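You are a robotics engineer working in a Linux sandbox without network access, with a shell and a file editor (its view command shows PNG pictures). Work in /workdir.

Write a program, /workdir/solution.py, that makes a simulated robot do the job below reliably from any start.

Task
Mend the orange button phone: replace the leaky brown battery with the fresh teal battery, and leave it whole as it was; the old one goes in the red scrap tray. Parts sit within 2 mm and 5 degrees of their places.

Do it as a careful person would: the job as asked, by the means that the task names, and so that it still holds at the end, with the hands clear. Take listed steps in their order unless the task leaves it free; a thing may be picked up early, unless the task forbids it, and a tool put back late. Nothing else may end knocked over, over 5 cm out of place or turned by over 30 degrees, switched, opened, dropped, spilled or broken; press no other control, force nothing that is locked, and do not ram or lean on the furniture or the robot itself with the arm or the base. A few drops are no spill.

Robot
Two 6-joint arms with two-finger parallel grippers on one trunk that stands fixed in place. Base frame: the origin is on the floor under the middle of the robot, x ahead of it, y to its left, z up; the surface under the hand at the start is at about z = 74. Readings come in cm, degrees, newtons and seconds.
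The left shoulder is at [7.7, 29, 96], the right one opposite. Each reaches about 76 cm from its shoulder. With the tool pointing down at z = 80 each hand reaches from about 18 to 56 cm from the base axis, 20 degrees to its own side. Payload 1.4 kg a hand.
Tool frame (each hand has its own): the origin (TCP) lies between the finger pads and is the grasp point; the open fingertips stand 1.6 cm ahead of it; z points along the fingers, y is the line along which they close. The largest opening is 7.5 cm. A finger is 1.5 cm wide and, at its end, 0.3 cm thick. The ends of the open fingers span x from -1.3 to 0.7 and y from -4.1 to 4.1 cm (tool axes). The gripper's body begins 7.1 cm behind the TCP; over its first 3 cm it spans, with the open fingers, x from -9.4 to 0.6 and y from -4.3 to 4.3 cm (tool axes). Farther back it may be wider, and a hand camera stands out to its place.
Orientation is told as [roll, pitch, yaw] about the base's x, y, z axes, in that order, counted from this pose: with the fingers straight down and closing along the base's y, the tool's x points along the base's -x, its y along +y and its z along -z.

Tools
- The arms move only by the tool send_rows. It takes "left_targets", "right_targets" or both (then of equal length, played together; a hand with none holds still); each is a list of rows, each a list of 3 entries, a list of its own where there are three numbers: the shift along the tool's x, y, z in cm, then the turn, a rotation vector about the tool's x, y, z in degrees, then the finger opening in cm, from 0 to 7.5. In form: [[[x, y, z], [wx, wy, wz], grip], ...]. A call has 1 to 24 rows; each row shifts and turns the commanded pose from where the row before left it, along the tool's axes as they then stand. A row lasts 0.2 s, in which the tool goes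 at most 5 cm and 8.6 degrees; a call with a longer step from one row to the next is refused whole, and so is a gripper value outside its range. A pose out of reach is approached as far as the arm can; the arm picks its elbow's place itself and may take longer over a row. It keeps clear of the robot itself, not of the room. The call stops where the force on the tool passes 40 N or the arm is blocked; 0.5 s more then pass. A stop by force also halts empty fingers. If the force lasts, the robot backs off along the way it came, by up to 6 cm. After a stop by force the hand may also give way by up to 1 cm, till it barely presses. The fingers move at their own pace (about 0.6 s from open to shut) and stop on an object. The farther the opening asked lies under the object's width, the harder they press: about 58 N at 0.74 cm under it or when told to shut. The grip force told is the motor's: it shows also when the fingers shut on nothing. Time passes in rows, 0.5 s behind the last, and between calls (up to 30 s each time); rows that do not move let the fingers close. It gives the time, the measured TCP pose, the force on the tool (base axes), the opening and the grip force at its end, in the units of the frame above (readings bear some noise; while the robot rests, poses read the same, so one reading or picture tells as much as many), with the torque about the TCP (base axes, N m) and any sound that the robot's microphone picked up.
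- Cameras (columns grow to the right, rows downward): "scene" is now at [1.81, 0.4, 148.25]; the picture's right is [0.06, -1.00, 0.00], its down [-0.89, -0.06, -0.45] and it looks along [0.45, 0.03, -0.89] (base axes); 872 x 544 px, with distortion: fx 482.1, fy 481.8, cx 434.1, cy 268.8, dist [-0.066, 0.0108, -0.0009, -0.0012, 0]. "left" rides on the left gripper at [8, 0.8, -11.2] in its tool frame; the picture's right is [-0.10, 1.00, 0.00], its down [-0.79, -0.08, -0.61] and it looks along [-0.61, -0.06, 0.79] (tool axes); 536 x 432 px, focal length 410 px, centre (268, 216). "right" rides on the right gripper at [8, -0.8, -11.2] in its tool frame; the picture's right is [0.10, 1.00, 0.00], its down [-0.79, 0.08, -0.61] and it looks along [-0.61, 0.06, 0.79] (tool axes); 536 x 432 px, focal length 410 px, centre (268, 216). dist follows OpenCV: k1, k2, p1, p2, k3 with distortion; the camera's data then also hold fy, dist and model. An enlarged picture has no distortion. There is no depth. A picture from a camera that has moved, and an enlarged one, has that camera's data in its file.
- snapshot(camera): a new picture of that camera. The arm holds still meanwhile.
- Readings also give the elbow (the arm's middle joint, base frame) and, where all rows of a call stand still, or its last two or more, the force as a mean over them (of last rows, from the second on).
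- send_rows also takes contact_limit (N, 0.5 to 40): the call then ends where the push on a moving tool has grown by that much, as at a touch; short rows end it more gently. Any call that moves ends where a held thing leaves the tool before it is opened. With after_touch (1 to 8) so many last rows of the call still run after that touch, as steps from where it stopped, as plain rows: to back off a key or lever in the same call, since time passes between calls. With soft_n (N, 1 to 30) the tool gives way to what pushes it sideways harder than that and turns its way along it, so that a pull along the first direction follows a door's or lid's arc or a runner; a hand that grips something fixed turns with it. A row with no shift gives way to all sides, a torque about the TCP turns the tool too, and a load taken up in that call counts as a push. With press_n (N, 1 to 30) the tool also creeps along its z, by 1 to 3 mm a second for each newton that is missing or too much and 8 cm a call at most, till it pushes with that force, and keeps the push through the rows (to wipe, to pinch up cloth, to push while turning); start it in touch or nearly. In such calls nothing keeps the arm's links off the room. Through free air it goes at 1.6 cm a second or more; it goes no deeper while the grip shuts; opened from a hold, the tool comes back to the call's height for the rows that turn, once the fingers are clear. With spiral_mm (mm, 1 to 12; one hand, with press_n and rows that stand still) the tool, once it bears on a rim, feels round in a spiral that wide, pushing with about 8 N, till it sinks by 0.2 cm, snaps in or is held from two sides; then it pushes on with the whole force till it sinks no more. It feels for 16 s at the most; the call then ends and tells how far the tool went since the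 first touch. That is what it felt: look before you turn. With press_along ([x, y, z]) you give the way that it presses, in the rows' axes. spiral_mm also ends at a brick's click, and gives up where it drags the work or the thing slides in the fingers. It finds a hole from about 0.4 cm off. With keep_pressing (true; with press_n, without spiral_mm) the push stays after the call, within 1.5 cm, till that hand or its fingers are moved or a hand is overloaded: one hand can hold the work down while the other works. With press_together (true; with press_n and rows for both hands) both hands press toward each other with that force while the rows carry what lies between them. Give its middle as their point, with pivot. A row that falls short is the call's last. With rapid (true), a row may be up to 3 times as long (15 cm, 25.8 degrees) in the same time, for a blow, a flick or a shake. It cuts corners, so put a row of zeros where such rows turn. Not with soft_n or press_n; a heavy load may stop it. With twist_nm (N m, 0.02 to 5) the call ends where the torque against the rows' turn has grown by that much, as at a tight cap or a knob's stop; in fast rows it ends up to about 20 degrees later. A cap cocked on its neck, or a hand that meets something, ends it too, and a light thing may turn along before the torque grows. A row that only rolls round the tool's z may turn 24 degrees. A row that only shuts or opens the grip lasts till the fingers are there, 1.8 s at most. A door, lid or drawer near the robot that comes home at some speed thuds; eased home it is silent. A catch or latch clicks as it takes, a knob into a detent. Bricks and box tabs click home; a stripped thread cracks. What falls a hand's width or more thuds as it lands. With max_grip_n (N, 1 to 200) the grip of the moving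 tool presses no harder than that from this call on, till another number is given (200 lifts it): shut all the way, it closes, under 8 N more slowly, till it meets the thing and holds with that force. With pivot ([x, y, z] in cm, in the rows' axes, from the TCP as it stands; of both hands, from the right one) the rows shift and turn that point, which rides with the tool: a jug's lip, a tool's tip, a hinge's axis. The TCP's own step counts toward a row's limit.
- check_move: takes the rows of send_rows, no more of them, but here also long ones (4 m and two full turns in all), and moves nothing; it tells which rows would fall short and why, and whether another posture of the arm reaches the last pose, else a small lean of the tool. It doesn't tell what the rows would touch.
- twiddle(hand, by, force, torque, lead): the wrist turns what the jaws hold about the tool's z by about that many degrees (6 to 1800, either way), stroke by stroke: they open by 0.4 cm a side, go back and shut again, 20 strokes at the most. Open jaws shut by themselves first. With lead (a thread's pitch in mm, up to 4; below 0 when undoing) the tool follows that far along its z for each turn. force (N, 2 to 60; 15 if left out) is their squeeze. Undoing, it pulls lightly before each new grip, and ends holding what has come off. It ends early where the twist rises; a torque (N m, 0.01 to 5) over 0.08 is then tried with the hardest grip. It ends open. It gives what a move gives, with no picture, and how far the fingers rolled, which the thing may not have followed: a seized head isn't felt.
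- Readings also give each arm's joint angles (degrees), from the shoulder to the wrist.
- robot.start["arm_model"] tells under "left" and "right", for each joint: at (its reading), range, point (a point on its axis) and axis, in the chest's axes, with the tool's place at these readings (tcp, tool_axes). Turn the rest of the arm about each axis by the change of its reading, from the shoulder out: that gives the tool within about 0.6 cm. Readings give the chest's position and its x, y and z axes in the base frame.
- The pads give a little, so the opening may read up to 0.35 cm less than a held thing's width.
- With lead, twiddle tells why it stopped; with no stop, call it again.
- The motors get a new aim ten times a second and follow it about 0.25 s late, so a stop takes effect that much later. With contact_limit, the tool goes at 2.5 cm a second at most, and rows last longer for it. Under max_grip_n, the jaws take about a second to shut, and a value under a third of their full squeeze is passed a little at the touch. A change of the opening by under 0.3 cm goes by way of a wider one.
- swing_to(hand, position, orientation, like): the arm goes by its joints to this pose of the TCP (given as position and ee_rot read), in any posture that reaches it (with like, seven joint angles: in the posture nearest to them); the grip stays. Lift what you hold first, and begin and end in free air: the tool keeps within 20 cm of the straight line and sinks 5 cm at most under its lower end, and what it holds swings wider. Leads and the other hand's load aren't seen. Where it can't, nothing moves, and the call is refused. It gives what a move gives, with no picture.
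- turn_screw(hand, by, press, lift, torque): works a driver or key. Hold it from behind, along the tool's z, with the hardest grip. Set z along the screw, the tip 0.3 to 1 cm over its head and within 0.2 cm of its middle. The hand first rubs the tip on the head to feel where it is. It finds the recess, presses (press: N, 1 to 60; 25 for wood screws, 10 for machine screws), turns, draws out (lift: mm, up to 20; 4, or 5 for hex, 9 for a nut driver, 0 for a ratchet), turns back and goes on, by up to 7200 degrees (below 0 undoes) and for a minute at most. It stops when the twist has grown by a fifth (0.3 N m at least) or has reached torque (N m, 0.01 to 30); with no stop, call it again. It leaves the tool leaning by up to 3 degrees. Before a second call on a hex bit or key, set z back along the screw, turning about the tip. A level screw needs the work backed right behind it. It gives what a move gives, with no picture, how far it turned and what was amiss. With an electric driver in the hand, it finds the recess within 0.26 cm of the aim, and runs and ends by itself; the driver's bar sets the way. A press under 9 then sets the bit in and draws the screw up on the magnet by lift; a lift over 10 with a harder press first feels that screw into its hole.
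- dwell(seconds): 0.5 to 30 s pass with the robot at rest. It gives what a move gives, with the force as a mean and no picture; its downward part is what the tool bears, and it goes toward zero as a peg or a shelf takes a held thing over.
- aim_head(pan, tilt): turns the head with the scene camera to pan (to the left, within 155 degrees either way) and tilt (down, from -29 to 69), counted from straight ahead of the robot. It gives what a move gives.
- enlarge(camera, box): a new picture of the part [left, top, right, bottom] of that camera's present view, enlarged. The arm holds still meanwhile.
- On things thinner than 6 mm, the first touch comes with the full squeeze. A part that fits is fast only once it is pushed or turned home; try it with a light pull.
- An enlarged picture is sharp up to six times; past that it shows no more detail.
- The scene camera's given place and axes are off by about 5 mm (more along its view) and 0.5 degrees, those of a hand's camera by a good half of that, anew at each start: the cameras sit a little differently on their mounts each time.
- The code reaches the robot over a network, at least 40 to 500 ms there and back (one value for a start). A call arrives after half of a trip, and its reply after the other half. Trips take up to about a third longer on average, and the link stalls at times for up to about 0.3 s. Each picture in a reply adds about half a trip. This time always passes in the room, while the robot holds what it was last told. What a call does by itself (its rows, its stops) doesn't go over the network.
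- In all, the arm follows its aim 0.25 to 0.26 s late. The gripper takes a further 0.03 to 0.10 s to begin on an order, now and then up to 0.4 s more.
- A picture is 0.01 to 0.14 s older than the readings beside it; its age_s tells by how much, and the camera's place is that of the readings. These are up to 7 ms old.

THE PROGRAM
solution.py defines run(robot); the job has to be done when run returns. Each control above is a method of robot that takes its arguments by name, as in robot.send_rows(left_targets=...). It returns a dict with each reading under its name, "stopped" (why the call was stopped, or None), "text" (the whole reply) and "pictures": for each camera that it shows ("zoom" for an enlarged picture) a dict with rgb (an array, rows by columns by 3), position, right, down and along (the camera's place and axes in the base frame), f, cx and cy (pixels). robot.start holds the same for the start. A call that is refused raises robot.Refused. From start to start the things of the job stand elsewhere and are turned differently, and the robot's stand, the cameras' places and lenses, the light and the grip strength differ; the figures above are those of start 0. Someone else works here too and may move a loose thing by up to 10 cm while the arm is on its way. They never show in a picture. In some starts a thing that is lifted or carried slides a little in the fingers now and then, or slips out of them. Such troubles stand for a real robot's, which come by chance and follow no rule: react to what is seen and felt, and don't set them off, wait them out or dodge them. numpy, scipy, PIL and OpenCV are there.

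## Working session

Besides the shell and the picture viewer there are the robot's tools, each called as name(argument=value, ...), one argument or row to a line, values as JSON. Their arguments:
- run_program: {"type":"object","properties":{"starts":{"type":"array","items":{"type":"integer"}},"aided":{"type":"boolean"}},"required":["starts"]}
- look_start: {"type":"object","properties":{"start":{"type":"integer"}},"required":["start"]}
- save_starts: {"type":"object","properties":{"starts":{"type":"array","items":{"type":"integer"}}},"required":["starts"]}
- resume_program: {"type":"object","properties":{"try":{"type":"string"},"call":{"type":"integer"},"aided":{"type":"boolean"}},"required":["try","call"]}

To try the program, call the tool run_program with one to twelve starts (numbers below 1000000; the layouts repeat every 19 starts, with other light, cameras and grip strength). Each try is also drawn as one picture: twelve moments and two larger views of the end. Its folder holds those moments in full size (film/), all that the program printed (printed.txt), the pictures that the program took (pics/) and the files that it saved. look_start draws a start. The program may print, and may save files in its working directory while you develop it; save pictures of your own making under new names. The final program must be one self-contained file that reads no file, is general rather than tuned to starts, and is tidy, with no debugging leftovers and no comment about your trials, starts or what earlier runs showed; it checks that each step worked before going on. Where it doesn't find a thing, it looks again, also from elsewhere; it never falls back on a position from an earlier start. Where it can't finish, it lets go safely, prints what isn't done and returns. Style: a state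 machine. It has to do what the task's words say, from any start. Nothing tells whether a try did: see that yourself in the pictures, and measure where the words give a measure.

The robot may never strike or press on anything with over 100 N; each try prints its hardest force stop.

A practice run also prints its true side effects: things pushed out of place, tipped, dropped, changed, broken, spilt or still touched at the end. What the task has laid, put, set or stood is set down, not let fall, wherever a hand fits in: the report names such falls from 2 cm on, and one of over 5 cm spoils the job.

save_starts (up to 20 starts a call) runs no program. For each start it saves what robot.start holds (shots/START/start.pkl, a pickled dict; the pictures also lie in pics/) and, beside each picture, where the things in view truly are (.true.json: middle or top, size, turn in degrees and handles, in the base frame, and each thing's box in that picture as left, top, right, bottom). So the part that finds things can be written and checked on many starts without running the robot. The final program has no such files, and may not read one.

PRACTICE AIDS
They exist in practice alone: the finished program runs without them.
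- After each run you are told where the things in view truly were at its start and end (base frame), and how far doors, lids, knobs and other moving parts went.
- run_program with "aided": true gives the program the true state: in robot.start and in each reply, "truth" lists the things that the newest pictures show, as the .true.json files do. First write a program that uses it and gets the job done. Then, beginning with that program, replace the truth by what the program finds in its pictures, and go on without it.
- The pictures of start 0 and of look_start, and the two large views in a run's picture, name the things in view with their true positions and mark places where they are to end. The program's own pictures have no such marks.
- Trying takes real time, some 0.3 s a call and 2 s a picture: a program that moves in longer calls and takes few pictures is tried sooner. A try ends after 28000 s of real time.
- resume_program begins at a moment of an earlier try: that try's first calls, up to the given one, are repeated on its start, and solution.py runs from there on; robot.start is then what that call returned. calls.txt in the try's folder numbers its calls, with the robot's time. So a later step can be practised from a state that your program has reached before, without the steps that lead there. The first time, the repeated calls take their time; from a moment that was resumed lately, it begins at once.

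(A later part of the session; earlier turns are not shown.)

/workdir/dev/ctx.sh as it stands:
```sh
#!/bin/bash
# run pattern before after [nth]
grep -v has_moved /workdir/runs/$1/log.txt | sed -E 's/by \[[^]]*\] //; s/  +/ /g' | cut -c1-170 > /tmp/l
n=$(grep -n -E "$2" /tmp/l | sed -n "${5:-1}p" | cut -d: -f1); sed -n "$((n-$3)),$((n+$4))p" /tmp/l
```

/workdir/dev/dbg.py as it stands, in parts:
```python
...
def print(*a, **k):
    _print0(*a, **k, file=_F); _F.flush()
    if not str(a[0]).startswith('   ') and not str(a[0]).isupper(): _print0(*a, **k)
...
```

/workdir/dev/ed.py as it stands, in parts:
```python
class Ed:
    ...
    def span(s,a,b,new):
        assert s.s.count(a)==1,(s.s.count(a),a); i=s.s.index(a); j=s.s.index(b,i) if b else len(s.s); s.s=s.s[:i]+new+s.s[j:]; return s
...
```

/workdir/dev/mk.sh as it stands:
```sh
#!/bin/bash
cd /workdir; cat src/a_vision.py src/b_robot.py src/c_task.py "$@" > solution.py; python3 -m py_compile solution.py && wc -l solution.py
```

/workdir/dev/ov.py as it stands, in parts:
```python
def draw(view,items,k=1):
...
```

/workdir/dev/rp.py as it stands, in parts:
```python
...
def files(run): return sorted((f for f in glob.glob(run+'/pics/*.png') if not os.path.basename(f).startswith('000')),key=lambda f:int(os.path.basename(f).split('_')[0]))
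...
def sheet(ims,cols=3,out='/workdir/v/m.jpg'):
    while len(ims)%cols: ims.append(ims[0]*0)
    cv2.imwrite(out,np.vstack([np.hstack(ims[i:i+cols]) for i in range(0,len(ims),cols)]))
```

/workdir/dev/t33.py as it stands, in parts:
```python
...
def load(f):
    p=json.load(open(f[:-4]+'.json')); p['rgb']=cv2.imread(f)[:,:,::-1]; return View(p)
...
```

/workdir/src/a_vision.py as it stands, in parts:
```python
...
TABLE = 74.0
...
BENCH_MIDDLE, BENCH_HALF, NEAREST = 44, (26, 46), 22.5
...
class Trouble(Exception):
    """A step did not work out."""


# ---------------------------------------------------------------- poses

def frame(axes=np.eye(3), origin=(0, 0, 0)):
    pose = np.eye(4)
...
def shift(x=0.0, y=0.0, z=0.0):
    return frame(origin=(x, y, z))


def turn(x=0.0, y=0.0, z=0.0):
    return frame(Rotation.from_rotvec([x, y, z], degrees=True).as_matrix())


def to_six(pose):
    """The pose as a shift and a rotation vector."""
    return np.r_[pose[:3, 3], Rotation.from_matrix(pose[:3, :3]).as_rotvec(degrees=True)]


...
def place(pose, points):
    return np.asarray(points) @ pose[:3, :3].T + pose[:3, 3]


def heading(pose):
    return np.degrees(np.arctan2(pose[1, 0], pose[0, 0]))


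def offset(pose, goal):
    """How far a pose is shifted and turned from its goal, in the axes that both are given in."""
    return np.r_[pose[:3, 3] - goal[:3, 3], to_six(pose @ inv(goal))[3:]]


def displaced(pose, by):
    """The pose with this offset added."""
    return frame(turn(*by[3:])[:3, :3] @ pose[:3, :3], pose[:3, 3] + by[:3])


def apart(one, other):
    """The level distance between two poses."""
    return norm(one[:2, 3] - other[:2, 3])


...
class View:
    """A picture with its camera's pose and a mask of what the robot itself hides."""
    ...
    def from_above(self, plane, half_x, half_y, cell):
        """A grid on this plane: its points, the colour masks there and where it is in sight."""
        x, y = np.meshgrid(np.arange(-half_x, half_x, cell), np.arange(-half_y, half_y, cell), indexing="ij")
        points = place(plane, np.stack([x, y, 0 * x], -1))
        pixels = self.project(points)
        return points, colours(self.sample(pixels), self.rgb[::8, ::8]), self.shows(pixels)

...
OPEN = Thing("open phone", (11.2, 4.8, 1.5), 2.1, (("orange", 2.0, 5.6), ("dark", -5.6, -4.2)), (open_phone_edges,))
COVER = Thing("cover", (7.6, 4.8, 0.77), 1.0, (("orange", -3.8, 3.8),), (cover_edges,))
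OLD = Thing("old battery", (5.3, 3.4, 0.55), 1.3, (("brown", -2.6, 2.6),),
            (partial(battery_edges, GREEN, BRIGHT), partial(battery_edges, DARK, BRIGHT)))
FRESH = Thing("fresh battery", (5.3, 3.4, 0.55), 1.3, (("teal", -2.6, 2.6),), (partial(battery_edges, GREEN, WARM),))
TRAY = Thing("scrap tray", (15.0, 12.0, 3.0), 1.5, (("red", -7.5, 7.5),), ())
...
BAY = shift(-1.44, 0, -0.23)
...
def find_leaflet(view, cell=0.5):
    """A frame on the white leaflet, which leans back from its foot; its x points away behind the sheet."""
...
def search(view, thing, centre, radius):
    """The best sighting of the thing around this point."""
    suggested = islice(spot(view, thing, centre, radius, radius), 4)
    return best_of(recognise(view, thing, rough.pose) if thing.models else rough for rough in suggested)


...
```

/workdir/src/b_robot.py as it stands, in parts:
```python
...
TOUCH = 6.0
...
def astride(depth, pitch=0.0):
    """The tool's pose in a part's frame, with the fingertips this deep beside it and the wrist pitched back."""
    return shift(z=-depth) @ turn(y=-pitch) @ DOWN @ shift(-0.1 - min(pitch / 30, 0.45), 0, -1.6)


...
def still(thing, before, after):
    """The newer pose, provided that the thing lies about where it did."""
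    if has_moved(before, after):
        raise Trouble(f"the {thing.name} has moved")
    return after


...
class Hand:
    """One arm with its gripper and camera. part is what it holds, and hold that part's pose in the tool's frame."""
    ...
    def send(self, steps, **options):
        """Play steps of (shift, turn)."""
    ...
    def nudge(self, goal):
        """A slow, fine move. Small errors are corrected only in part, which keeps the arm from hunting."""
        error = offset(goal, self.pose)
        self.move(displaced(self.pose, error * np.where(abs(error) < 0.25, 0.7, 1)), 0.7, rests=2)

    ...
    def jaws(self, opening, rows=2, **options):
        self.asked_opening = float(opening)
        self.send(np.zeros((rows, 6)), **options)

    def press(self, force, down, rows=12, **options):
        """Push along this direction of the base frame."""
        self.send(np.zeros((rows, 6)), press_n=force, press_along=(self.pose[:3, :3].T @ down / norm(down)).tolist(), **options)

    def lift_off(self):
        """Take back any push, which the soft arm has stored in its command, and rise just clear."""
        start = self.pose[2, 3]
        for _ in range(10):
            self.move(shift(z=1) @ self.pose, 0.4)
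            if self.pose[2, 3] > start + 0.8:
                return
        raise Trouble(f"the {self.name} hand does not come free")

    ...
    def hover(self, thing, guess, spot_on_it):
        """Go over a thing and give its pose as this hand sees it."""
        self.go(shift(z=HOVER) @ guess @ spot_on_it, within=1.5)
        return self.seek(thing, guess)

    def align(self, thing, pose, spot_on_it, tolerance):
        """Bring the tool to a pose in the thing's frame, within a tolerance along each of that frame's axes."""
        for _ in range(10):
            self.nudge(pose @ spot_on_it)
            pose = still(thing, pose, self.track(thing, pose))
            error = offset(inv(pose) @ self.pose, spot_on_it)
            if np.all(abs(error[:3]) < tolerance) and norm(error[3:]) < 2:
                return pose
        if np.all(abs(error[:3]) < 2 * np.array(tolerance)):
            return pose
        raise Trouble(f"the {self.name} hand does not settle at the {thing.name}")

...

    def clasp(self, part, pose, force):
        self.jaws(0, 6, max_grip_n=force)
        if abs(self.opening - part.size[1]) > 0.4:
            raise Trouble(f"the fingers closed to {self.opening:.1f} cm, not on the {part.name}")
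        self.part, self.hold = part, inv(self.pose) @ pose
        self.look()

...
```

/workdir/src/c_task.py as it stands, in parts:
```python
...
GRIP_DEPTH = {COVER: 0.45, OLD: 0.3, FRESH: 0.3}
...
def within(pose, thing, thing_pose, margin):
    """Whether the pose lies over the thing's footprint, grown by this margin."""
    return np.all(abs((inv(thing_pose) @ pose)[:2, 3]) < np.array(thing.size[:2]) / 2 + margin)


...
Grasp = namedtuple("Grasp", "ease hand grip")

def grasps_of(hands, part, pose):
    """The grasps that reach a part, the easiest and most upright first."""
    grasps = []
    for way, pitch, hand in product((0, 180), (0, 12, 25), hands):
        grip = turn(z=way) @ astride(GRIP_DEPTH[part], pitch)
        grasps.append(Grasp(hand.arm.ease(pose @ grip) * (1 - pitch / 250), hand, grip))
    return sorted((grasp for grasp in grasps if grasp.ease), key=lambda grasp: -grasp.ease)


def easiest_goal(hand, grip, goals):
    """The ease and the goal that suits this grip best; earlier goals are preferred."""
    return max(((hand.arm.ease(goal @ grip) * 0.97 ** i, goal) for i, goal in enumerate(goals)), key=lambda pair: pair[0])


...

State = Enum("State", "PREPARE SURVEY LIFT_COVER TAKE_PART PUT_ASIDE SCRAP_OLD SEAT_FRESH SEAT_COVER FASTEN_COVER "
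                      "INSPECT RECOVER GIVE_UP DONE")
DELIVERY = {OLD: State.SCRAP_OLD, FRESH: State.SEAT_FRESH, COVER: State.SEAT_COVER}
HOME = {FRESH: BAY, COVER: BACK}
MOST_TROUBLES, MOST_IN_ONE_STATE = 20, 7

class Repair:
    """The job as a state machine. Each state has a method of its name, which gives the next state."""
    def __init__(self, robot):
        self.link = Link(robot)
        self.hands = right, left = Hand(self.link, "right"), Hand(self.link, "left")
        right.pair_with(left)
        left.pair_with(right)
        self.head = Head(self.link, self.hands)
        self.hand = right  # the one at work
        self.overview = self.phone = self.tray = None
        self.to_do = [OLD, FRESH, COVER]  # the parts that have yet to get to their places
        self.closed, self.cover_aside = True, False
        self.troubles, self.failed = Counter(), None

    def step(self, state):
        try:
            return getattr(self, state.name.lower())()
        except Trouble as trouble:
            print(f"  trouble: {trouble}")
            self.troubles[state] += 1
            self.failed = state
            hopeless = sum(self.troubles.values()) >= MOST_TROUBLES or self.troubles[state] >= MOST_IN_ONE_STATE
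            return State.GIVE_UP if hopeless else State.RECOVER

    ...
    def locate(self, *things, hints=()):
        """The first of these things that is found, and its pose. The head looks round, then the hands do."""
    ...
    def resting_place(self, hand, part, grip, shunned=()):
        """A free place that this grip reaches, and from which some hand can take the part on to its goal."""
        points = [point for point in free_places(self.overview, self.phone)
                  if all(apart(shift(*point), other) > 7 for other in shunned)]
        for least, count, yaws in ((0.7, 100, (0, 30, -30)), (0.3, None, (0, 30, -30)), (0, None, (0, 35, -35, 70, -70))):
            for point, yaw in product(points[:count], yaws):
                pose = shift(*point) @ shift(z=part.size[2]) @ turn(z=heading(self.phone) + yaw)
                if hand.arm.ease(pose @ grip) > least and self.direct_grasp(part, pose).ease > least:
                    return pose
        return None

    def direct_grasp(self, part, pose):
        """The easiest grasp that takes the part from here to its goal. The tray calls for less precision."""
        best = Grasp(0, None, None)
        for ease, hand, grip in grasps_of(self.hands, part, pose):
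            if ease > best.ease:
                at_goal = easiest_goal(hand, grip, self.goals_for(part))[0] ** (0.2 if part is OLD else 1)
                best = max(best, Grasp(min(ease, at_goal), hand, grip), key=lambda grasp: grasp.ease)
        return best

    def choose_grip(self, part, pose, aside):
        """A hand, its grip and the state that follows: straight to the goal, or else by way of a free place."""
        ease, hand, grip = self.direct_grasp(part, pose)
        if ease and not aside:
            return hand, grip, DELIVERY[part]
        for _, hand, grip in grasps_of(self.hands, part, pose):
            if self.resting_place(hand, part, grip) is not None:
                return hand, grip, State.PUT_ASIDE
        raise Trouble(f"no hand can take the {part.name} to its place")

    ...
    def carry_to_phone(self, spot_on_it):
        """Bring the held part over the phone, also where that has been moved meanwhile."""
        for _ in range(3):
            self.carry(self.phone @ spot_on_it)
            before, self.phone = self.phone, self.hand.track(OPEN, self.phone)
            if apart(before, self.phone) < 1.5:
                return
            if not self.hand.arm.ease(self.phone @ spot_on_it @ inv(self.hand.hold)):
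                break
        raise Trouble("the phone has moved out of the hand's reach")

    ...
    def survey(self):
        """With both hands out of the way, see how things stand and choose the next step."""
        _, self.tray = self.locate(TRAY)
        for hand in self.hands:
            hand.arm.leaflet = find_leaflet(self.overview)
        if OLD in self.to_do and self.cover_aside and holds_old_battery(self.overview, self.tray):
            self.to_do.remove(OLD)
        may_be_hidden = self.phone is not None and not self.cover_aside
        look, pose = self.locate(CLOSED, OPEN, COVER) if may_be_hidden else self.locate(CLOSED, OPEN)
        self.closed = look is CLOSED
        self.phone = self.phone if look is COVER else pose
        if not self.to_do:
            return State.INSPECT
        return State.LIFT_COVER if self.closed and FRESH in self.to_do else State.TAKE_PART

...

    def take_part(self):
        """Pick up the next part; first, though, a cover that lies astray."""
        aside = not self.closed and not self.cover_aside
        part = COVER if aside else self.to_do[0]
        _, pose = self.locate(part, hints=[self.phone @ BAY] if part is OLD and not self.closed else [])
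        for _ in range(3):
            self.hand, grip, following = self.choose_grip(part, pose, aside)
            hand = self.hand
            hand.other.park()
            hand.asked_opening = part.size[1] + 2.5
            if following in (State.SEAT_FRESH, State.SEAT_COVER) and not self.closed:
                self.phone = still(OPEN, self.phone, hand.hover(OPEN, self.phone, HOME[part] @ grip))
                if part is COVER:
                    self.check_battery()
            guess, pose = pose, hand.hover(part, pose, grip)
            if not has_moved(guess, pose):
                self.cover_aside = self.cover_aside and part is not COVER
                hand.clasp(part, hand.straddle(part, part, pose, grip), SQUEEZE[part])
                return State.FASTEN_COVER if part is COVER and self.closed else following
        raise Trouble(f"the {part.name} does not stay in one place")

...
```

run_program(
  starts=[104,108],
  aided=true,
)

```text
start 104: the program ran to its end; ended at 338 s after 187 calls; force stops 0; side effects: none; picture: runs/035_start104/film.png
truly, at the start (base frame, cm): orange button phone middle [38.0, -1.7, 75.3], turned -85.0 degrees; fresh teal battery middle [45.1, -8.6, 75.6], turned -75.0 degrees; orange battery cover middle [36.2, -1.9, 75.7], turned -85.0 degrees; scrap top [25.4, 19.5, 74.4], turned -71.0 degrees; red scrap tray middle [25.4, 19.5, 75.5], turned -71.0 degrees; blue repair pad middle [40.6, -3.4, 74.6], turned -75.0 degrees; battery leaflet middle [68.6, -6.1, 87.3], turned -84.0 degrees
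truly, at the end (base frame, cm): orange button phone middle [37.9, -1.7, 75.3], turned -85.0 degrees; fresh teal battery middle [43.6, -11.5, 74.9], turned -78.0 degrees; orange battery cover middle [43.8, 16.0, 74.4], turned -54.0 degrees; leaky brown battery middle [36.5, -1.8, 75.6], turned -85.0 degrees; scrap top [25.4, 19.5, 74.4], turned -71.0 degrees; blue repair pad middle [40.6, -3.1, 74.6], turned -75.0 degrees; battery leaflet middle [68.6, -6.1, 87.3], turned -84.0 degrees; red scrap tray middle [25.4, 19.5, 75.5], turned -71.0 degrees
 before cover 2 ([42.1, 16.0, 74.4], 35.0, 0, [74.0, 74.7])
 after ([41.5, 17.0, 74.4], 36.0, 0, [74.0, 74.7])
 before cover 5 ([41.5, 17.0, 74.4], 36.0, 0, [74.0, 74.7])
 after ([42.6, 15.3, 74.4], 36.0, 0, [74.0, 74.7])
 before cover 3 ([42.6, 15.3, 74.4], 36.0, 0, [74.0, 74.7])
 after ([43.8, 16.0, 74.4], 36.0, 0, [74.0, 74.7])
 before fresh battery 3 ([45.1, -8.6, 75.6], 15.0, 0, [75.3, 75.8])
 after ([42.8, -8.8, 75.5], 15.0, 13, [74.6, 76.3])
 before fresh battery 2 ([42.8, -8.8, 75.5], 15.0, 12, [74.7, 76.3])
 after ([43.5, -11.1, 75.3], 17.0, 16, [74.6, 76.1])
 before fresh battery 5 ([43.6, -12.1, 74.9], 13.0, 0, [74.6, 75.1])
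 after ([43.6, -11.5, 74.9], 12.0, 0, [74.6, 75.1])
pictures 62

start 108: the program ran to its end; ended at 252 s after 163 calls; force stops 0; side effects: none; picture: runs/035_start108/film.png
truly, at the start (base frame, cm): orange button phone middle [43.5, 9.7, 75.3], turned -76.0 degrees; fresh teal battery middle [45.6, -1.4, 75.6], turned -87.0 degrees; orange battery cover middle [41.7, 9.2, 75.7], turned -76.0 degrees; scrap top [23.7, 26.4, 74.4], turned -87.0 degrees; red scrap tray middle [23.7, 26.4, 75.5], turned -87.0 degrees; blue repair pad middle [42.3, 4.6, 74.6], turned -87.0 degrees; battery leaflet middle [67.4, -11.3, 87.3], turned -90.0 degrees
truly, at the end (base frame, cm): orange button phone middle [43.3, 9.8, 75.3], turned -75.0 degrees; fresh teal battery middle [43.1, -0.6, 75.4], turned -90.0 degrees; orange battery cover middle [42.0, 20.8, 74.4], turned -46.0 degrees; leaky brown battery middle [41.9, 9.4, 75.6], turned -75.0 degrees; scrap top [23.7, 26.4, 74.4], turned -87.0 degrees; blue repair pad middle [42.3, 4.6, 74.6], turned -87.0 degrees; red scrap tray middle [23.7, 26.4, 75.5], turned -87.0 degrees; battery leaflet middle [67.4, -11.3, 87.3], turned -90.0 degrees
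 before cover 2 ([40.7, 20.2, 74.4], 44.0, 0, [74.0, 74.7])
 after ([39.9, 21.1, 74.4], 44.0, 0, [74.0, 74.7])
 before cover 5 ([39.9, 21.1, 74.4], 44.0, 0, [74.0, 74.7])
 after ([40.9, 19.8, 74.4], 44.0, 0, [74.0, 74.7])
 before cover 3 ([40.9, 19.8, 74.4], 44.0, 0, [74.0, 74.7])
 after ([42.0, 20.8, 74.4], 44.0, 0, [74.0, 74.7])
 before fresh battery 3 ([45.6, -1.4, 75.6], 3.0, 0, [75.3, 75.8])
 after ([42.5, -1.4, 75.3], 3.0, 11, [74.6, 76.1])
 before fresh battery 2 ([42.5, -1.4, 75.3], 3.0, 11, [74.6, 76.1])
 after ([42.6, -3.7, 75.3], 1.0, 15, [74.6, 76.0])
 before fresh battery 5 ([42.6, -3.7, 75.3], 1.0, 14, [74.6, 76.0])
 after ([43.1, -0.6, 75.4], 0.0, 12, [74.6, 76.3])
pictures 51
```

```bash
cd /workdir; grep -E "press<_drag|press<run|send<run| [LR] t[0-9]+ (press|run|_drag)|^ (before|after)" runs/035_start104/log.txt | sed -E 's/by \[[^]]*\] //; s/  +/ /g' | cut -c1-150 | head -30
```

```text
 L t56 press<lift_cover<step n20 -> [41.43, -0.59, 76.3] [-54.6, 9.3, -15.0] F [-2.2, 1.6, 12.5] w 0.0 
 before cover 2 ([42.1, 16.0, 74.4], 35.0, 0, [74.0, 74.7])
 L t151 press<run n6 -> [42.15, 16.17, 76.13] [2.7, -0.1, 33.5] F [-1.0, 0.5, 2.8] w 0.03 
 L t155 run n12 -> [41.71, 17.5, 76.05] [-0.6, -0.6, 33.9] F [1.9, -0.9, 3.4] w 0.03 
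 after ([41.5, 17.0, 74.4], 36.0, 0, [74.0, 74.7])
 before cover 5 ([41.5, 17.0, 74.4], 36.0, 0, [74.0, 74.7])
 L t184 press<run n6 -> [41.61, 17.05, 76.11] [2.8, -0.2, 33.6] F [-0.8, 0.6, 4.5] w 0.0 
 L t188 run n12 -> [42.9, 15.21, 76.14] [4.0, 0.1, 33.7] F [-1.5, 1.9, 5.9] w 0.0 
 after ([42.6, 15.3, 74.4], 36.0, 0, [74.0, 74.7])
 before cover 3 ([42.6, 15.3, 74.4], 36.0, 0, [74.0, 74.7])
 L t216 press<run n6 -> [42.53, 15.38, 76.12] [2.3, 0.1, 34.2] F [-0.8, 0.4, 4.5] w 0.0 
 L t220 run n12 -> [44.3, 16.53, 76.16] [2.4, 1.7, 33.7] F [-1.9, 0.4, 2.9] w 0.0 
 after ([43.8, 16.0, 74.4], 36.0, 0, [74.0, 74.7])
 before fresh battery 3 ([45.1, -8.6, 75.6], 15.0, 0, [75.3, 75.8])
 R t250 press<run n6 -> [45.28, -9.06, 77.3] [2.0, -9.0, 10.1] F [-1.8, -0.3, 3.3] w 0.0 
 R t253 run n12 -> [42.92, -9.2, 77.13] [3.1, -12.2, 9.8] F [2.2, -0.2, 4.7] w 0.0 
 after ([42.8, -8.8, 75.5], 15.0, 13, [74.6, 76.3])
 before fresh battery 2 ([42.8, -8.8, 75.5], 15.0, 12, [74.7, 76.3])
 R t286 press<run n6 -> [42.39, -9.25, 77.05] [-0.4, -8.8, 10.2] F [-2.0, -0.8, 3.9] w 0.0 
 R t289 run n12 -> [43.07, -11.37, 77.04] [0.7, -9.2, 10.0] F [0.6, 1.4, 3.0] w 0.0 
 after ([43.5, -11.1, 75.3], 17.0, 16, [74.6, 76.1])
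 before fresh battery 5 ([43.6, -12.1, 74.9], 13.0, 0, [74.6, 75.1])
 R t327 press<run n6 -> [43.81, -12.54, 76.85] [9.5, 3.2, 9.1] F [1.2, 0.1, 4.9] w 0.01 
 R t330 run n12 -> [43.51, -10.43, 76.83] [8.1, 3.1, 8.7] F [-1.1, -3.5, 5.0] w 0.01 
 after ([43.6, -11.5, 74.9], 12.0, 0, [74.6, 75.1])
```

```bash
cd /workdir; python3 - <<'E'
exec(open('/workdir/dev/rp.py').read())
ims=[]
run='runs/035_start104'; F=files(run); ims+= [cv2.imread(F[-1]),cv2.imread(F[-6])]
run='runs/034_start106'; F=files(run); ims+=[cv2.imread(F[41]),cv2.imread(F[-12])]
ims=[cv2.resize(i,(640,516)) for i in ims]; sheet(ims,2)
E
```

```text
(no output)
```

View /workdir/v/m.jpg

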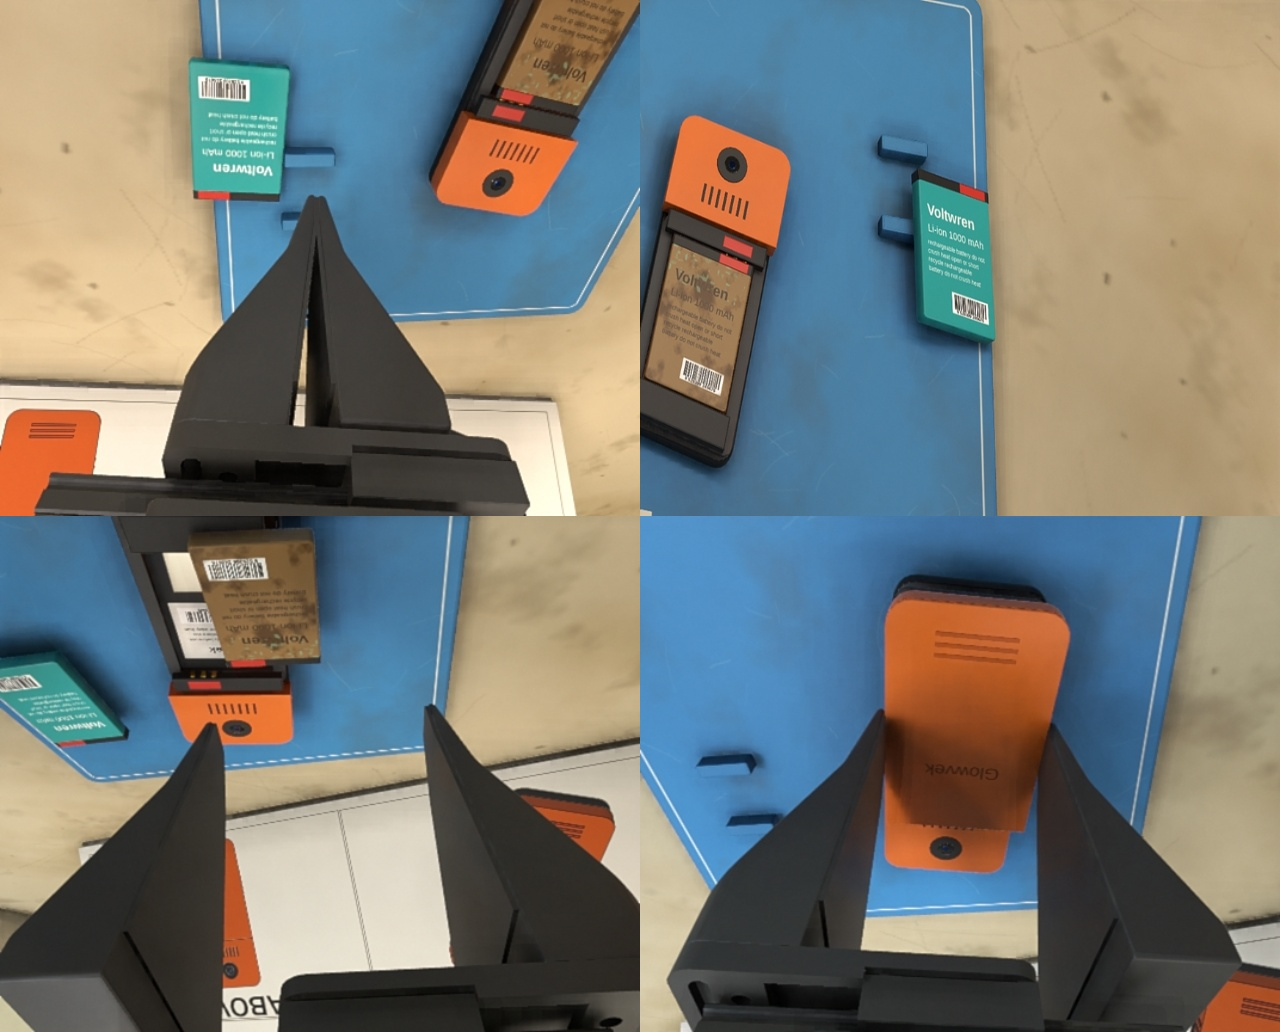

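```bash
cd /workdir; python3 - <<'E'
import re,glob,numpy as np
R=[]
for f in sorted(glob.glob('runs/03[0134]_*/log.txt')):
    st=''
    for l in open(f):
        if re.match('^[A-Z_]+$',l): st=l.strip()
        m=re.search(r'move<nudge<align.* F (\[.*?\])',l)
        if m: R.append((eval(m[1])[2],f[5:-8],st))
F=np.array([r[0] for r in R]); print(len(F),np.percentile(F,[0,1,50,90,99]))
print([r for r in R if r[0]>3.5 and r[1]!='031_start60']); print([r[0] for r in R if r[1]=='031_start60' and r[0]>3][:30])
E
dev/ctx.sh 031_start60 "does not settle" 33 0 | grep -v follow | head -24
```

```text
590 [-1.7   -1.311  0.3    2.34  23.81 ]
[]
[3.4, 4.7, 6.4, 8.7, 10.1, 13.2, 13.8, 22.5, 21.3, 27.0, 4.4, 6.0, 8.0, 11.0, 13.4, 15.9, 18.1, 19.9, 22.9, 26.7, 5.8, 6.8, 8.4, 11.6, 11.6, 12.8, 20.1, 17.3, 24.7, 4.7]
 ERR [ 0.11 0.08 -0.05 -0.18 0.17 -0.17] align<straddle<take_part
 R t267 move<nudge<align n5 -> [40.18, -17.32, 77.41] [1.8, -3.7, 25.3] F [0.5, 0.2, 3.4] w 4.14 
 ERR [ 0.16 0.04 0.47 -0.38 -0.48 -0.17] align<straddle<take_part
 R t268 move<nudge<align n3 -> [40.18, -17.33, 77.34] [2.5, -3.6, 25.3] F [-1.4, -1.0, 4.7] w 4.14 
 ERR [ 0.15 0.02 0.46 0.24 -0.33 -0.28] align<straddle<take_part
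 R t269 move<nudge<align n3 -> [40.17, -17.23, 77.28] [2.5, -3.3, 25.6] F [-0.4, 0.5, 6.4] w 4.14 
 ERR [ 0.17 0.02 0.45 0.22 0.04 -0.13] align<straddle<take_part
 R t271 move<nudge<align n3 -> [40.16, -17.18, 77.23] [2.4, -3.3, 25.7] F [-0.3, 0.0, 8.7] w 4.14 
 ERR [ 0.16 0.03 0.45 0.1 0.1 -0.15] align<straddle<take_part
 R t272 move<nudge<align n3 -> [40.16, -17.21, 77.21] [2.4, -3.3, 25.8] F [0.4, -0.8, 10.1] w 4.14 
 ERR [ 0.16 0.03 0.46 0.09 0.16 -0.09] align<straddle<take_part
 R t273 move<nudge<align n3 -> [40.16, -17.22, 77.17] [2.5, -3.4, 25.8] F [1.5, -0.2, 13.2] w 4.14 
 ERR [0.17 0.04 0.44 0.17 0.06 0.05] align<straddle<take_part
 R t275 move<nudge<align n3 -> [40.16, -17.19, 77.1] [2.5, -3.5, 25.9] F [0.5, 0.1, 13.8] w 4.14 
 ERR [ 0.17 0.05 0.43 0.17 -0.08 0.1 ] align<straddle<take_part
 R t276 move<nudge<align n3 -> [40.17, -17.21, 77.06] [2.6, -3.6, 25.9] F [-0.4, -0.3, 22.5] w 4.14 
 TRUE orange button phone [40.8, -10.9, 75.3] 55.0 0 [74.6, 76.1]
 ERR [ 0.17 0.06 0.44 0.24 -0.17 0.16] align<straddle<take_part
 R t277 move<nudge<align n3 -> [40.16, -17.18, 77.06] [2.6, -4.0, 26.0] F [0.3, 0.0, 21.3] w 4.14 
 ERR [ 0.16 0.07 0.45 0.22 -0.55 0.2 ] align<straddle<take_part
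 R t279 move<nudge<align n3 -> [40.17, -17.17, 76.98] [2.6, -3.5, 25.9] F [-0.5, -1.5, 27.0] w 4.14 
 ERR [ 0.18 0.07 0.42 0.25 -0.06 0.18] align<straddle<take_part
 trouble: the right hand does not settle at the fresh battery
```

```bash
cd /workdir; cp -r src v/src_bak3; python3 - <<'E'
import sys; sys.path.insert(0,'dev'); from ed import Ed
with Ed('src/a_vision.py') as e:
    e.rep('''    """A step did not work out."""
''','''    """A step did not work out."""


class Blocked(Trouble):
    """The fingers have come down on something."""
''')
with Ed('src/b_robot.py') as e:
    e.span('    def press(self','    def lift_off','''    def press(self, force, down, rows=12, slide=(0, 0, 0), **options):
        """Push along a direction of the base frame, and slide so far meanwhile."""
        down, slide = np.array([down / norm(down), slide]) @ self.pose[:3, :3]
        self.send([np.r_[slide / rows, 0, 0, 0]] * rows, press_n=force, press_along=down.tolist(), **options)

''')
    e.rep('''            self.nudge(pose @ spot_on_it)
''','''            self.nudge(pose @ spot_on_it)
            if self.upthrust > TOUCH:
                self.lift_off()
                raise Blocked(f"something is in the fingers' way at the {thing.name}")
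''')
    e.rep('''    def clasp(self''','''    def draw(self, part, pose, grip, way):
        """Draw a part along under the shut fingertips."""
        self.jaws(0, 3, max_grip_n=20)
        pose = self.align(part, pose, shift(z=0.8) @ grip, (0.3, 0.3, 0.3))
        self.press(3, -pose[:3, 2], 7)
        self.press(3, -pose[:3, 2], 16, slide=pose[:3, :3] @ way)
        self.lift_off()

    def clasp(self''')
with Ed('src/c_task.py') as e:
    e.span('def grasps_of','    return sorted','''def grasps_of(hands, part, pose, off_centre=0.0):
    """The grasps that reach a part, the easiest and most upright first."""
    grasps = []
    for way, pitch, hand in product((0, 180), (0, 12, 25), hands):
        grip = shift(off_centre) @ turn(z=way) @ astride(GRIP_DEPTH[part], pitch)
        grasps.append(Grasp(hand.arm.ease(pose @ grip) * (1 - pitch / 250), hand, grip))
''')
    e.rep('''def easiest_goal(''','''def way_clear(part, pose, phone, tray):
    """The way, in its own frame, to draw a part beside which the phone or the tray's wall leaves a finger no room."""
    for thing, where, length, margin in ((OPEN, phone, 0.6, 0.2), (TRAY, tray, 2.5, 1.2)):
        beside = [shift(x, side * (part.size[1] / 2 + 0.5)) for x in (-length, 0, length) for side in (1, -1)]
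        taken = [point[:3, 3] for point in beside if within(pose @ point, thing, where, margin)
                 and not (thing is TRAY and within(pose @ point, thing, where, -1.8))]
        if taken:
            way = -np.sum(taken, 0) - (0.01, 0, 0)
            return 4 * way / norm(way)
    return None


def easiest_goal(''')
    e.rep('''"PREPARE SURVEY LIFT_COVER TAKE_PART PUT_ASIDE SCRAP_OLD SEAT_FRESH SEAT_COVER FASTEN_COVER "
                      "INSPECT RECOVER GIVE_UP DONE")''','''"PREPARE SURVEY LIFT_COVER FIND_PART DRAW_CLEAR TAKE_PART PUT_ASIDE SCRAP_OLD SEAT_FRESH "
                      "SEAT_COVER FASTEN_COVER INSPECT RECOVER GIVE_UP DONE")''')
    e.rep('''MOST_TROUBLES, MOST_IN_ONE_STATE = 20, 7''','''MOST_TROUBLES, MOST_IN_ONE_STATE = 25, 10''')
    e.rep('''        self.troubles, self.failed = Counter(), None
''','''        self.part = self.place = self.way = None  # the part to take next, its pose, and the way to draw it clear
        self.blocked = self.drawn = 0  # how often that part could not be gripped, and was drawn clear
        self.troubles, self.failed = Counter(), None
''')
    e.rep('''            self.troubles[state] += 1
''','''            self.troubles[state] += 1
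            self.blocked += isinstance(trouble, Blocked)
''')
    e.span('    def direct_grasp','            if ease > best','''    def direct_grasp(self, part, pose, off_centre=0.0):
        """The easiest grasp that takes the part from here to its goal. The tray calls for less precision."""
        best = Grasp(0, None, None)
        for ease, hand, grip in grasps_of(self.hands, part, pose, off_centre):
''')
    e.rep('''        ease, hand, grip = self.direct_grasp(part, pose)
        if ease and not aside:
            return hand, grip, DELIVERY[part]
        for _, hand, grip in grasps_of(self.hands, part, pose):
''','''        off_centre = (0, -1.2, 1.2)[self.blocked % 3]
        ease, hand, grip = self.direct_grasp(part, pose, off_centre)
        if ease and not aside:
            return hand, grip, DELIVERY[part]
        for _, hand, grip in grasps_of(self.hands, part, pose, off_centre):
''')
    e.rep('''self.closed and FRESH in self.to_do else State.TAKE_PART''','''self.closed and FRESH in self.to_do else State.FIND_PART''')
    e.span('    def take_part','        for _ in range(3):\n            self.hand, grip','''    def find_part(self):
        """Find the next part; first, though, a cover that lies astray. See whether the fingers fit beside it."""
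        part = self.to_do[0] if self.closed or self.cover_aside else COVER
        in_bay = [self.phone @ BAY] if part is OLD and not self.closed else []
        self.part, self.place = self.locate(part, hints=in_bay)
        if within(self.place, OPEN, self.phone, 0) or self.drawn > 3:
            return State.TAKE_PART
        self.way = way_clear(part, self.place, self.phone, self.tray)
        if self.blocked > 2 or self.way is not None and self.drawn % 2:
            self.way = (6 if self.place[0, 0] * (self.place[0, 3] - 38) < 0 else -6, 0, 0)
        return State.TAKE_PART if self.way is None else State.DRAW_CLEAR

    def draw_clear(self):
        self.blocked, self.drawn = 0, self.drawn + 1
        for _, self.hand, grip in grasps_of(self.hands, self.part, self.place)[:1]:
            self.hand.asked_opening = 5.0
            pose = still(self.part, self.place, self.hand.hover(self.part, self.place, grip))
            self.hand.draw(self.part, pose, grip, self.way)
        return State.SURVEY

    def take_part(self):
        part, pose, aside = self.part, self.place, not self.closed and not self.cover_aside
''')
    e.rep('''SQUEEZE[part])
''','''SQUEEZE[part])
                self.blocked = self.drawn = 0
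''')
    e.rep('''        for least, count, yaws in ((0.7, 100, (0, 30, -30)), (0.3, None, (0, 30, -30)), (0, None, (0, 35, -35, 70, -70))):
            for point, yaw in product(points[:count], yaws):
                pose = shift(*point) @ shift(z=part.size[2]) @ turn(z=heading(self.phone) + yaw)
''','''        aligned = heading(self.phone) + np.array([0, 30, -30])
        for least, some, yaws in ((0.7, points[:100], aligned), (0.3, points, aligned), (0, points[::5], (0, 45, -45, 90, -90))):
            for point, yaw in product(some, yaws):
                pose = shift(*point) @ shift(z=part.size[2]) @ turn(z=yaw)
''')
E
cat > dev/sab.py <<'E'

# ======== practice: let parts fall on purpose ========
_carry0 = Hand.carry; _FELL = Counter(); _J = []; _RNG = []
_init0 = Repair.__init__
def _init(self, robot):
    _init0(self, robot); _J[:] = [self]; _RNG[:] = [np.random.default_rng(int(abs(sum(robot.start['left_position']) * 1e2 + robot.start['pictures']['scene']['f'] * 1e3)) + SEED)]
Repair.__init__ = _init
def _fall(hand):
    print('  FALL', hand.part.name); hand.link.robot.send_rows(**{hand.name + '_targets': [[[0, 0, 0], [0, 0, 0], hand.part.size[1] + 0.6]] * 3})
    hand.asked_opening = 2.1; hand.send(np.zeros((2, 6)))
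def _carry(self, goal, height):
    rng, J = _RNG[0], _J[0]; key = (self.part.name, _sys._getframe(2).f_code.co_name)
    _FELL[key] += 1
    if _FELL[key] > 1 or rng.random() > SHARE: return _carry0(self, goal, height)
    start = self.pose @ self.hold; length = apart(start, goal)
    d = rng.uniform(0, 6.5) if rng.random() < .8 else rng.uniform(0, length)
    u = np.clip(1 - d / length if key[1] == 'carry_to_phone' else d / length, 0, 1)
    if key[1] == 'scrap_old' and rng.random() < .4:
        out = [v for v in np.linspace(0, 1, 50) if not within(displaced(start, offset(goal, start) * v), TRAY, J.tray, rng.uniform(1.5, 3.5))]; u = out[-1] if out else u
    _carry0(self, displaced(start, offset(goal, start) * u), height); _fall(self)
Hand.carry = _carry
SEED, SHARE = 0, 0.7
E
cat dev/sum.py; dev/mk.sh dev/dbg.py dev/sab.py
```

```text
import sys,re,glob,numpy as np
runs=sorted(sum((glob.glob('/workdir/runs/%s*'%a) for a in sys.argv[1:]),[]),key=lambda r:(r.split('/')[-1][:3],int(r.split('start')[1])))
AB=dict(PREPARE='P',SURVEY='s',LIFT_COVER='LIFT',TAKE_PART='take',PUT_ASIDE='aside',SCRAP_OLD='SCRAP',SEAT_FRESH='FRESH',SEAT_COVER='COVER',FASTEN_COVER='FAST',INSPECT='I',RECOVER='REC',GIVE_UP='GIVEUP')
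for r in runs:
    out=[];cur=None;T={};chk=[];fm=0;ph=[]
    for l in open(r+'/log.txt'):
        l=l.rstrip()
        if l in AB: cur=[AB[l],0,'']; out.append(cur)
        elif ' nudge<' in l or '<nudge<' in l: cur[1]+=1
        if 'heard' in l: cur[2]+='('+','.join(re.findall(r"heard: ([^']*)",l))+')'
        if 'leant' in l: cur[2]+='{LEANT}'
        if 'out of reach' in l and 'trouble' not in l: cur[2]+='{REACH}'
        if 'lift_off<seat' in l and not cur[2].endswith('^'): cur[2]+='^'
        if l.startswith('  trouble'): cur[2]+='[!'+l[11:60]+']'
        m=re.match(r'\s+TRUE (.*?) \[(.*?)\] (\S+) (\S+)',l)
        if m:
            T[m[1]]=(np.array(eval(m[2])),float(m[3]),float(m[4]))
            if m[1]=='orange button phone': ph.append(T[m[1]][0])
        m=re.search(r' F \[(.*?)\]',l)
        if m: fm=max(fm,np.linalg.norm(eval(m[1])))
        if 'ERR' in l and 'check_battery' in l: chk.append(np.array(l.split('[')[1].split(']')[0].split(),float))
    s=int(r.split('start')[1])
    print('%s L%d:'%(r.split('/')[-1],s%19),' '.join(a+(str(n) if n else '')+x for a,n,x in out if a not in 'Ps' or x),'| F%.0f'%fm,'ph%.1f'%np.linalg.norm(ph[-1]-ph[0]) if ph else '')
1398 solution.py
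```

run_program(
  starts=[111,112,113,114,115,116],
  aided=true,
)

```text
start 111: the program ran to its end; ended at 948 s after 608 calls; force stops 0; side effects: none; picture: runs/036_start111/film.png
truly, at the start (base frame, cm): orange button phone middle [38.1, -6.4, 75.3], turned -121.0 degrees; fresh teal battery middle [42.1, -16.7, 75.6], turned -107.0 degrees; orange battery cover middle [36.6, -5.5, 75.7], turned -121.0 degrees; blue repair pad middle [41.0, -9.9, 74.6], turned -107.0 degrees; red scrap tray middle [45.4, 14.2, 75.5], turned -58.0 degrees; battery leaflet middle [73.2, -12.9, 87.3], turned -97.0 degrees
truly, at the end (base frame, cm): orange button phone middle [37.9, -6.9, 75.3], turned -125.0 degrees; fresh teal battery middle [39.4, -12.6, 75.6], turned -115.0 degrees; orange battery cover middle [25.7, 2.9, 74.4], turned 53.0 degrees; leaky brown battery middle [47.0, 14.9, 74.7], turned -91.0 degrees; scrap top [46.0, 15.2, 74.4], turned -56.0 degrees; red scrap tray middle [46.0, 15.2, 75.5], turned -56.0 degrees; blue repair pad middle [41.0, -9.8, 74.6], turned -107.0 degrees
  trouble: the cover left the fingers
  trouble: the right arm did not get to its goal
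  trouble: the left hand does not see the cover
  trouble: something is in the fingers' way at the cover
  trouble: the old battery left the fingers
  trouble: the fresh battery left the fingers
  trouble: the fresh battery is nowhere to be seen
  trouble: the fresh battery is nowhere to be seen
  trouble: the fresh battery is nowhere to be seen
  trouble: the fresh battery is nowhere to be seen
  trouble: the fresh battery is nowhere to be seen
  trouble: the fresh battery is nowhere to be seen
  trouble: the fresh battery is nowhere to be seen
  trouble: the fresh battery is nowhere to be seen
  trouble: the fresh battery is nowhere to be seen
  trouble: the fresh battery is nowhere to be seen
Not done: the fresh battery is not in its place, the cover is not in its place
pictures 294

start 112: the program ran to its end; ended at 320 s after 194 calls; force stops 0; side effects: none; picture: runs/036_start112/film.png
truly, at the start (base frame, cm): orange button phone middle [37.3, -4.2, 75.3], turned -113.0 degrees; fresh teal battery middle [39.4, -13.2, 75.6], turned -122.0 degrees; orange battery cover middle [35.6, -3.5, 75.7], turned -113.0 degrees; scrap top [35.1, 17.3, 74.4], turned -87.0 degrees; red scrap tray middle [35.1, 17.3, 75.5], turned -87.0 degrees; blue repair pad middle [40.2, -6.3, 74.6], turned -122.0 degrees; battery leaflet middle [68.5, -5.6, 87.3], turned -85.0 degrees
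truly, at the end (base frame, cm): orange button phone middle [37.2, -4.2, 75.3], turned -114.0 degrees; fresh teal battery middle [39.4, -13.2, 75.6], turned -122.0 degrees; orange battery cover middle [33.8, -5.4, 75.6], turned -122.0 degrees; leaky brown battery middle [35.8, -3.6, 75.6], turned -114.0 degrees; scrap top [35.1, 17.3, 74.4], turned -87.0 degrees; red scrap tray middle [35.1, 17.3, 75.5], turned -87.0 degrees; blue repair pad middle [40.2, -6.3, 74.6], turned -122.0 degrees
  trouble: the cover left the fingers
  trouble: the right hand does not see the cover
  trouble: the right hand does not see the cover
  trouble: the right hand does not see the cover
  trouble: the right hand does not see the cover
  trouble: the right hand does not see the cover
  trouble: the right hand does not see the cover
  trouble: the right hand does not see the cover
  trouble: the right hand does not see the cover
  trouble: the right hand does not see the cover
  trouble: the right hand does not see the cover
Not done: the old battery is not in its place, the fresh battery is not in its place, the cover is not in its place
pictures 105

start 113: the program ran to its end; ended at 70 s after 56 calls; force stops 0; side effects: none; picture: runs/036_start113/film.png
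truly, at the start (base frame, cm): orange button phone middle [41.6, -17.7, 75.3], turned -97.0 degrees; fresh teal battery middle [41.4, -25.3, 75.6], turned -107.0 degrees; orange battery cover middle [39.8, -17.5, 75.7], turned -97.0 degrees; scrap top [35.8, 15.9, 74.4], turned -72.0 degrees; red scrap tray middle [35.8, 15.9, 75.5], turned -72.0 degrees; blue repair pad middle [40.4, -18.5, 74.6], turned -107.0 degrees; battery leaflet middle [68.1, -9.5, 87.3], turned -94.0 degrees
truly, at the end (base frame, cm): orange button phone middle [41.6, -17.7, 75.3], turned -97.0 degrees; fresh teal battery middle [41.4, -25.3, 75.6], turned -107.0 degrees; orange battery cover middle [39.8, -17.5, 75.7], turned -97.0 degrees; scrap top [35.8, 15.9, 74.4], turned -72.0 degrees; red scrap tray middle [35.8, 15.9, 75.5], turned -72.0 degrees; blue repair pad middle [40.4, -18.5, 74.6], turned -107.0 degrees
  trouble: the two hands cannot both reach the phone
  trouble: the two hands cannot both reach the phone
  trouble: the two hands cannot both reach the phone
  trouble: the two hands cannot both reach the phone
  trouble: the two hands cannot both reach the phone
  trouble: the two hands cannot both reach the phone
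  trouble: the two hands cannot both reach the phone
  trouble: the two hands cannot both reach the phone
  trouble: the two hands cannot both reach the phone
  trouble: the two hands cannot both reach the phone
Not done: the old battery is not in its place, the fresh battery is not in its place, the cover is not in its place
pictures 32

start 114: the program ran to its end; ended at 405 s after 241 calls; force stops 0; side effects: none; picture: runs/036_start114/film.png
truly, at the start (base frame, cm): orange button phone middle [37.4, -5.7, 75.3], turned -124.0 degrees; fresh teal battery middle [38.5, -13.6, 75.6], turned -122.0 degrees; orange battery cover middle [35.9, -4.7, 75.7], turned -124.0 degrees; scrap top [33.9, 23.1, 74.4], turned -90.0 degrees; red scrap tray middle [33.9, 23.1, 75.5], turned -90.0 degrees; blue repair pad middle [39.2, -6.7, 74.6], turned -122.0 degrees; battery leaflet middle [71.4, -16.7, 87.3], turned -77.0 degrees
truly, at the end (base frame, cm): orange button phone middle [37.2, -5.9, 75.3], turned -125.0 degrees; fresh teal battery middle [38.5, -13.6, 75.6], turned -122.0 degrees; orange battery cover middle [37.2, -1.5, 75.6], turned -124.0 degrees; leaky brown battery middle [36.0, -5.1, 75.6], turned -125.0 degrees; scrap top [33.9, 23.1, 74.4], turned -90.0 degrees; red scrap tray middle [33.9, 23.1, 75.5], turned -90.0 degrees; blue repair pad middle [39.1, -6.7, 74.6], turned -122.0 degrees
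  trouble: the cover left the fingers
  trouble: the right hand does not see the cover
  trouble: the right hand does not see the cover
  trouble: the right hand does not see the cover
  trouble: the right hand does not see the cover
  trouble: the right hand does not see the cover
  trouble: the right hand does not see the cover
  trouble: the right hand does not see the cover
  trouble: the right hand does not see the cover
  trouble: the right hand does not see the cover
  trouble: the right hand does not see the cover
  trouble: the right hand does not see the cover
  trouble: the right hand does not see the cover
  trouble: the right hand does not see the cover
  trouble: the right hand does not see the cover
Not done: the old battery is not in its place, the fresh battery is not in its place, the cover is not in its place
pictures 129

start 115: the program ran to its end; ended at 1241 s after 628 calls; force stops 0; side effects: none; picture: runs/036_start115/film.png
truly, at the start (base frame, cm): orange button phone middle [37.1, -4.2, 75.3], turned -127.0 degrees; fresh teal battery middle [37.8, -16.9, 75.6], turned -115.0 degrees; orange battery cover middle [35.7, -3.2, 75.7], turned -127.0 degrees; scrap top [27.7, 19.2, 74.4], turned -91.0 degrees; blue repair pad middle [37.7, -10.0, 74.6], turned -115.0 degrees; red scrap tray middle [27.7, 19.2, 75.5], turned -91.0 degrees; battery leaflet middle [69.7, -0.2, 87.3], turned -95.0 degrees
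truly, at the end (base frame, cm): orange button phone middle [36.5, -3.9, 75.3], turned -128.0 degrees; fresh teal battery middle [37.8, -16.9, 75.6], turned -115.0 degrees; orange battery cover middle [25.0, 6.4, 74.4], turned -127.0 degrees; leaky brown battery middle [31.4, 10.0, 74.3], turned -134.0 degrees; scrap top [27.7, 19.2, 74.4], turned -91.0 degrees; red scrap tray middle [27.7, 19.2, 75.5], turned -91.0 degrees; blue repair pad middle [37.7, -10.0, 74.6], turned -115.0 degrees
  trouble: the cover left the fingers
  trouble: the old battery left the fingers
  trouble: the old battery is nowhere to be seen
  trouble: the old battery is nowhere to be seen
  trouble: the old battery is nowhere to be seen
  trouble: the old battery is nowhere to be seen
  trouble: the old battery is nowhere to be seen
  trouble: the old battery is nowhere to be seen
  trouble: the old battery is nowhere to be seen
  trouble: the old battery is nowhere to be seen
  trouble: the old battery is nowhere to be seen
  trouble: the old battery is nowhere to be seen
Not done: the old battery is not in its place, the fresh battery is not in its place, the cover is not in its place
pictures 441

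start 116: the program ran to its end; ended at 726 s after 477 calls; force stops 0; side effects: none; picture: runs/036_start116/film.png
truly, at the start (base frame, cm): orange button phone middle [42.8, -2.8, 75.3], turned -113.0 degrees; fresh teal battery middle [46.6, -13.8, 75.6], turned -98.0 degrees; orange battery cover middle [41.2, -2.1, 75.7], turned -113.0 degrees; scrap top [56.4, 14.7, 74.4], turned -77.0 degrees; blue repair pad middle [44.5, -7.2, 74.6], turned -98.0 degrees; red scrap tray middle [56.4, 14.7, 75.5], turned -77.0 degrees
truly, at the end (base frame, cm): orange button phone middle [40.7, -2.7, 75.3], turned -115.0 degrees; orange battery cover middle [39.1, -2.0, 75.7], turned -115.0 degrees; leaky brown battery middle [57.6, 14.7, 74.7], turned -92.0 degrees; scrap top [56.4, 14.7, 74.4], turned -77.0 degrees; blue repair pad middle [44.5, -7.2, 74.6], turned -98.0 degrees; red scrap tray middle [56.4, 14.7, 75.5], turned -77.0 degrees
  trouble: the cover left the fingers
  trouble: the old battery left the fingers
  trouble: the fresh battery left the fingers
  trouble: the cover left the fingers
  trouble: the left hand does not see the cover
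  trouble: the left hand does not see the cover
The phone has its fresh battery and is closed; the old battery is in the scrap tray.
pictures 198
```

```bash
cd /workdir; sed -i "s/TAKE_PART='take'/FIND_PART='s',DRAW_CLEAR='DRAW',TAKE_PART='take'/" dev/sum.py; dev/ctx.sh 036_start113 "cannot both" 6 0; python3 - <<'E'
exec(open('/workdir/dev/rp.py').read())
run='runs/036_start113'; F=files(run); f=F[2]; print(f)
p=json.load(open(f[:-4]+'.json')); p['rgb']=cv2.imread(f)[:,:,::-1]; v=View(p); L=find_leaflet(v); print(to_six(L))
points, masks, seen = v.from_above(shift(BENCH_MIDDLE + 10, 0, TABLE), *BENCH_HALF, .5)
m=cv2.resize(np.uint8(masks['white']&seen)[::-1,::-1]*255,(872,544),interpolation=cv2.INTER_NEAREST)
cv2.imwrite('v/m.jpg',np.hstack([cv2.imread(f),np.dstack([m]*3)]))
E
```

```text
SURVEY
 #3 spot scrap tray [(0.81, array([37. , 16.25, 15. ]))]
 #4 spot closed phone [(0.93, array([ 42., -18., -5.])), (0.81, array([ 64.5, -20.5, -15. ])), (0.55, array([ 66.75, 0.5 , -30. ]))]
 #5 recognise closed phone q0.79 [ 43.09 -18.4 74.95 0.08 0.79 -6.84] find<locate<survey
 #5 share orange 0.95
LIFT_COVER
 trouble: the two hands cannot both reach the phone
runs/036_start113/pics/009_scene.png
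[60.63  0.   74.    0.92 29.99 -3.42]
```

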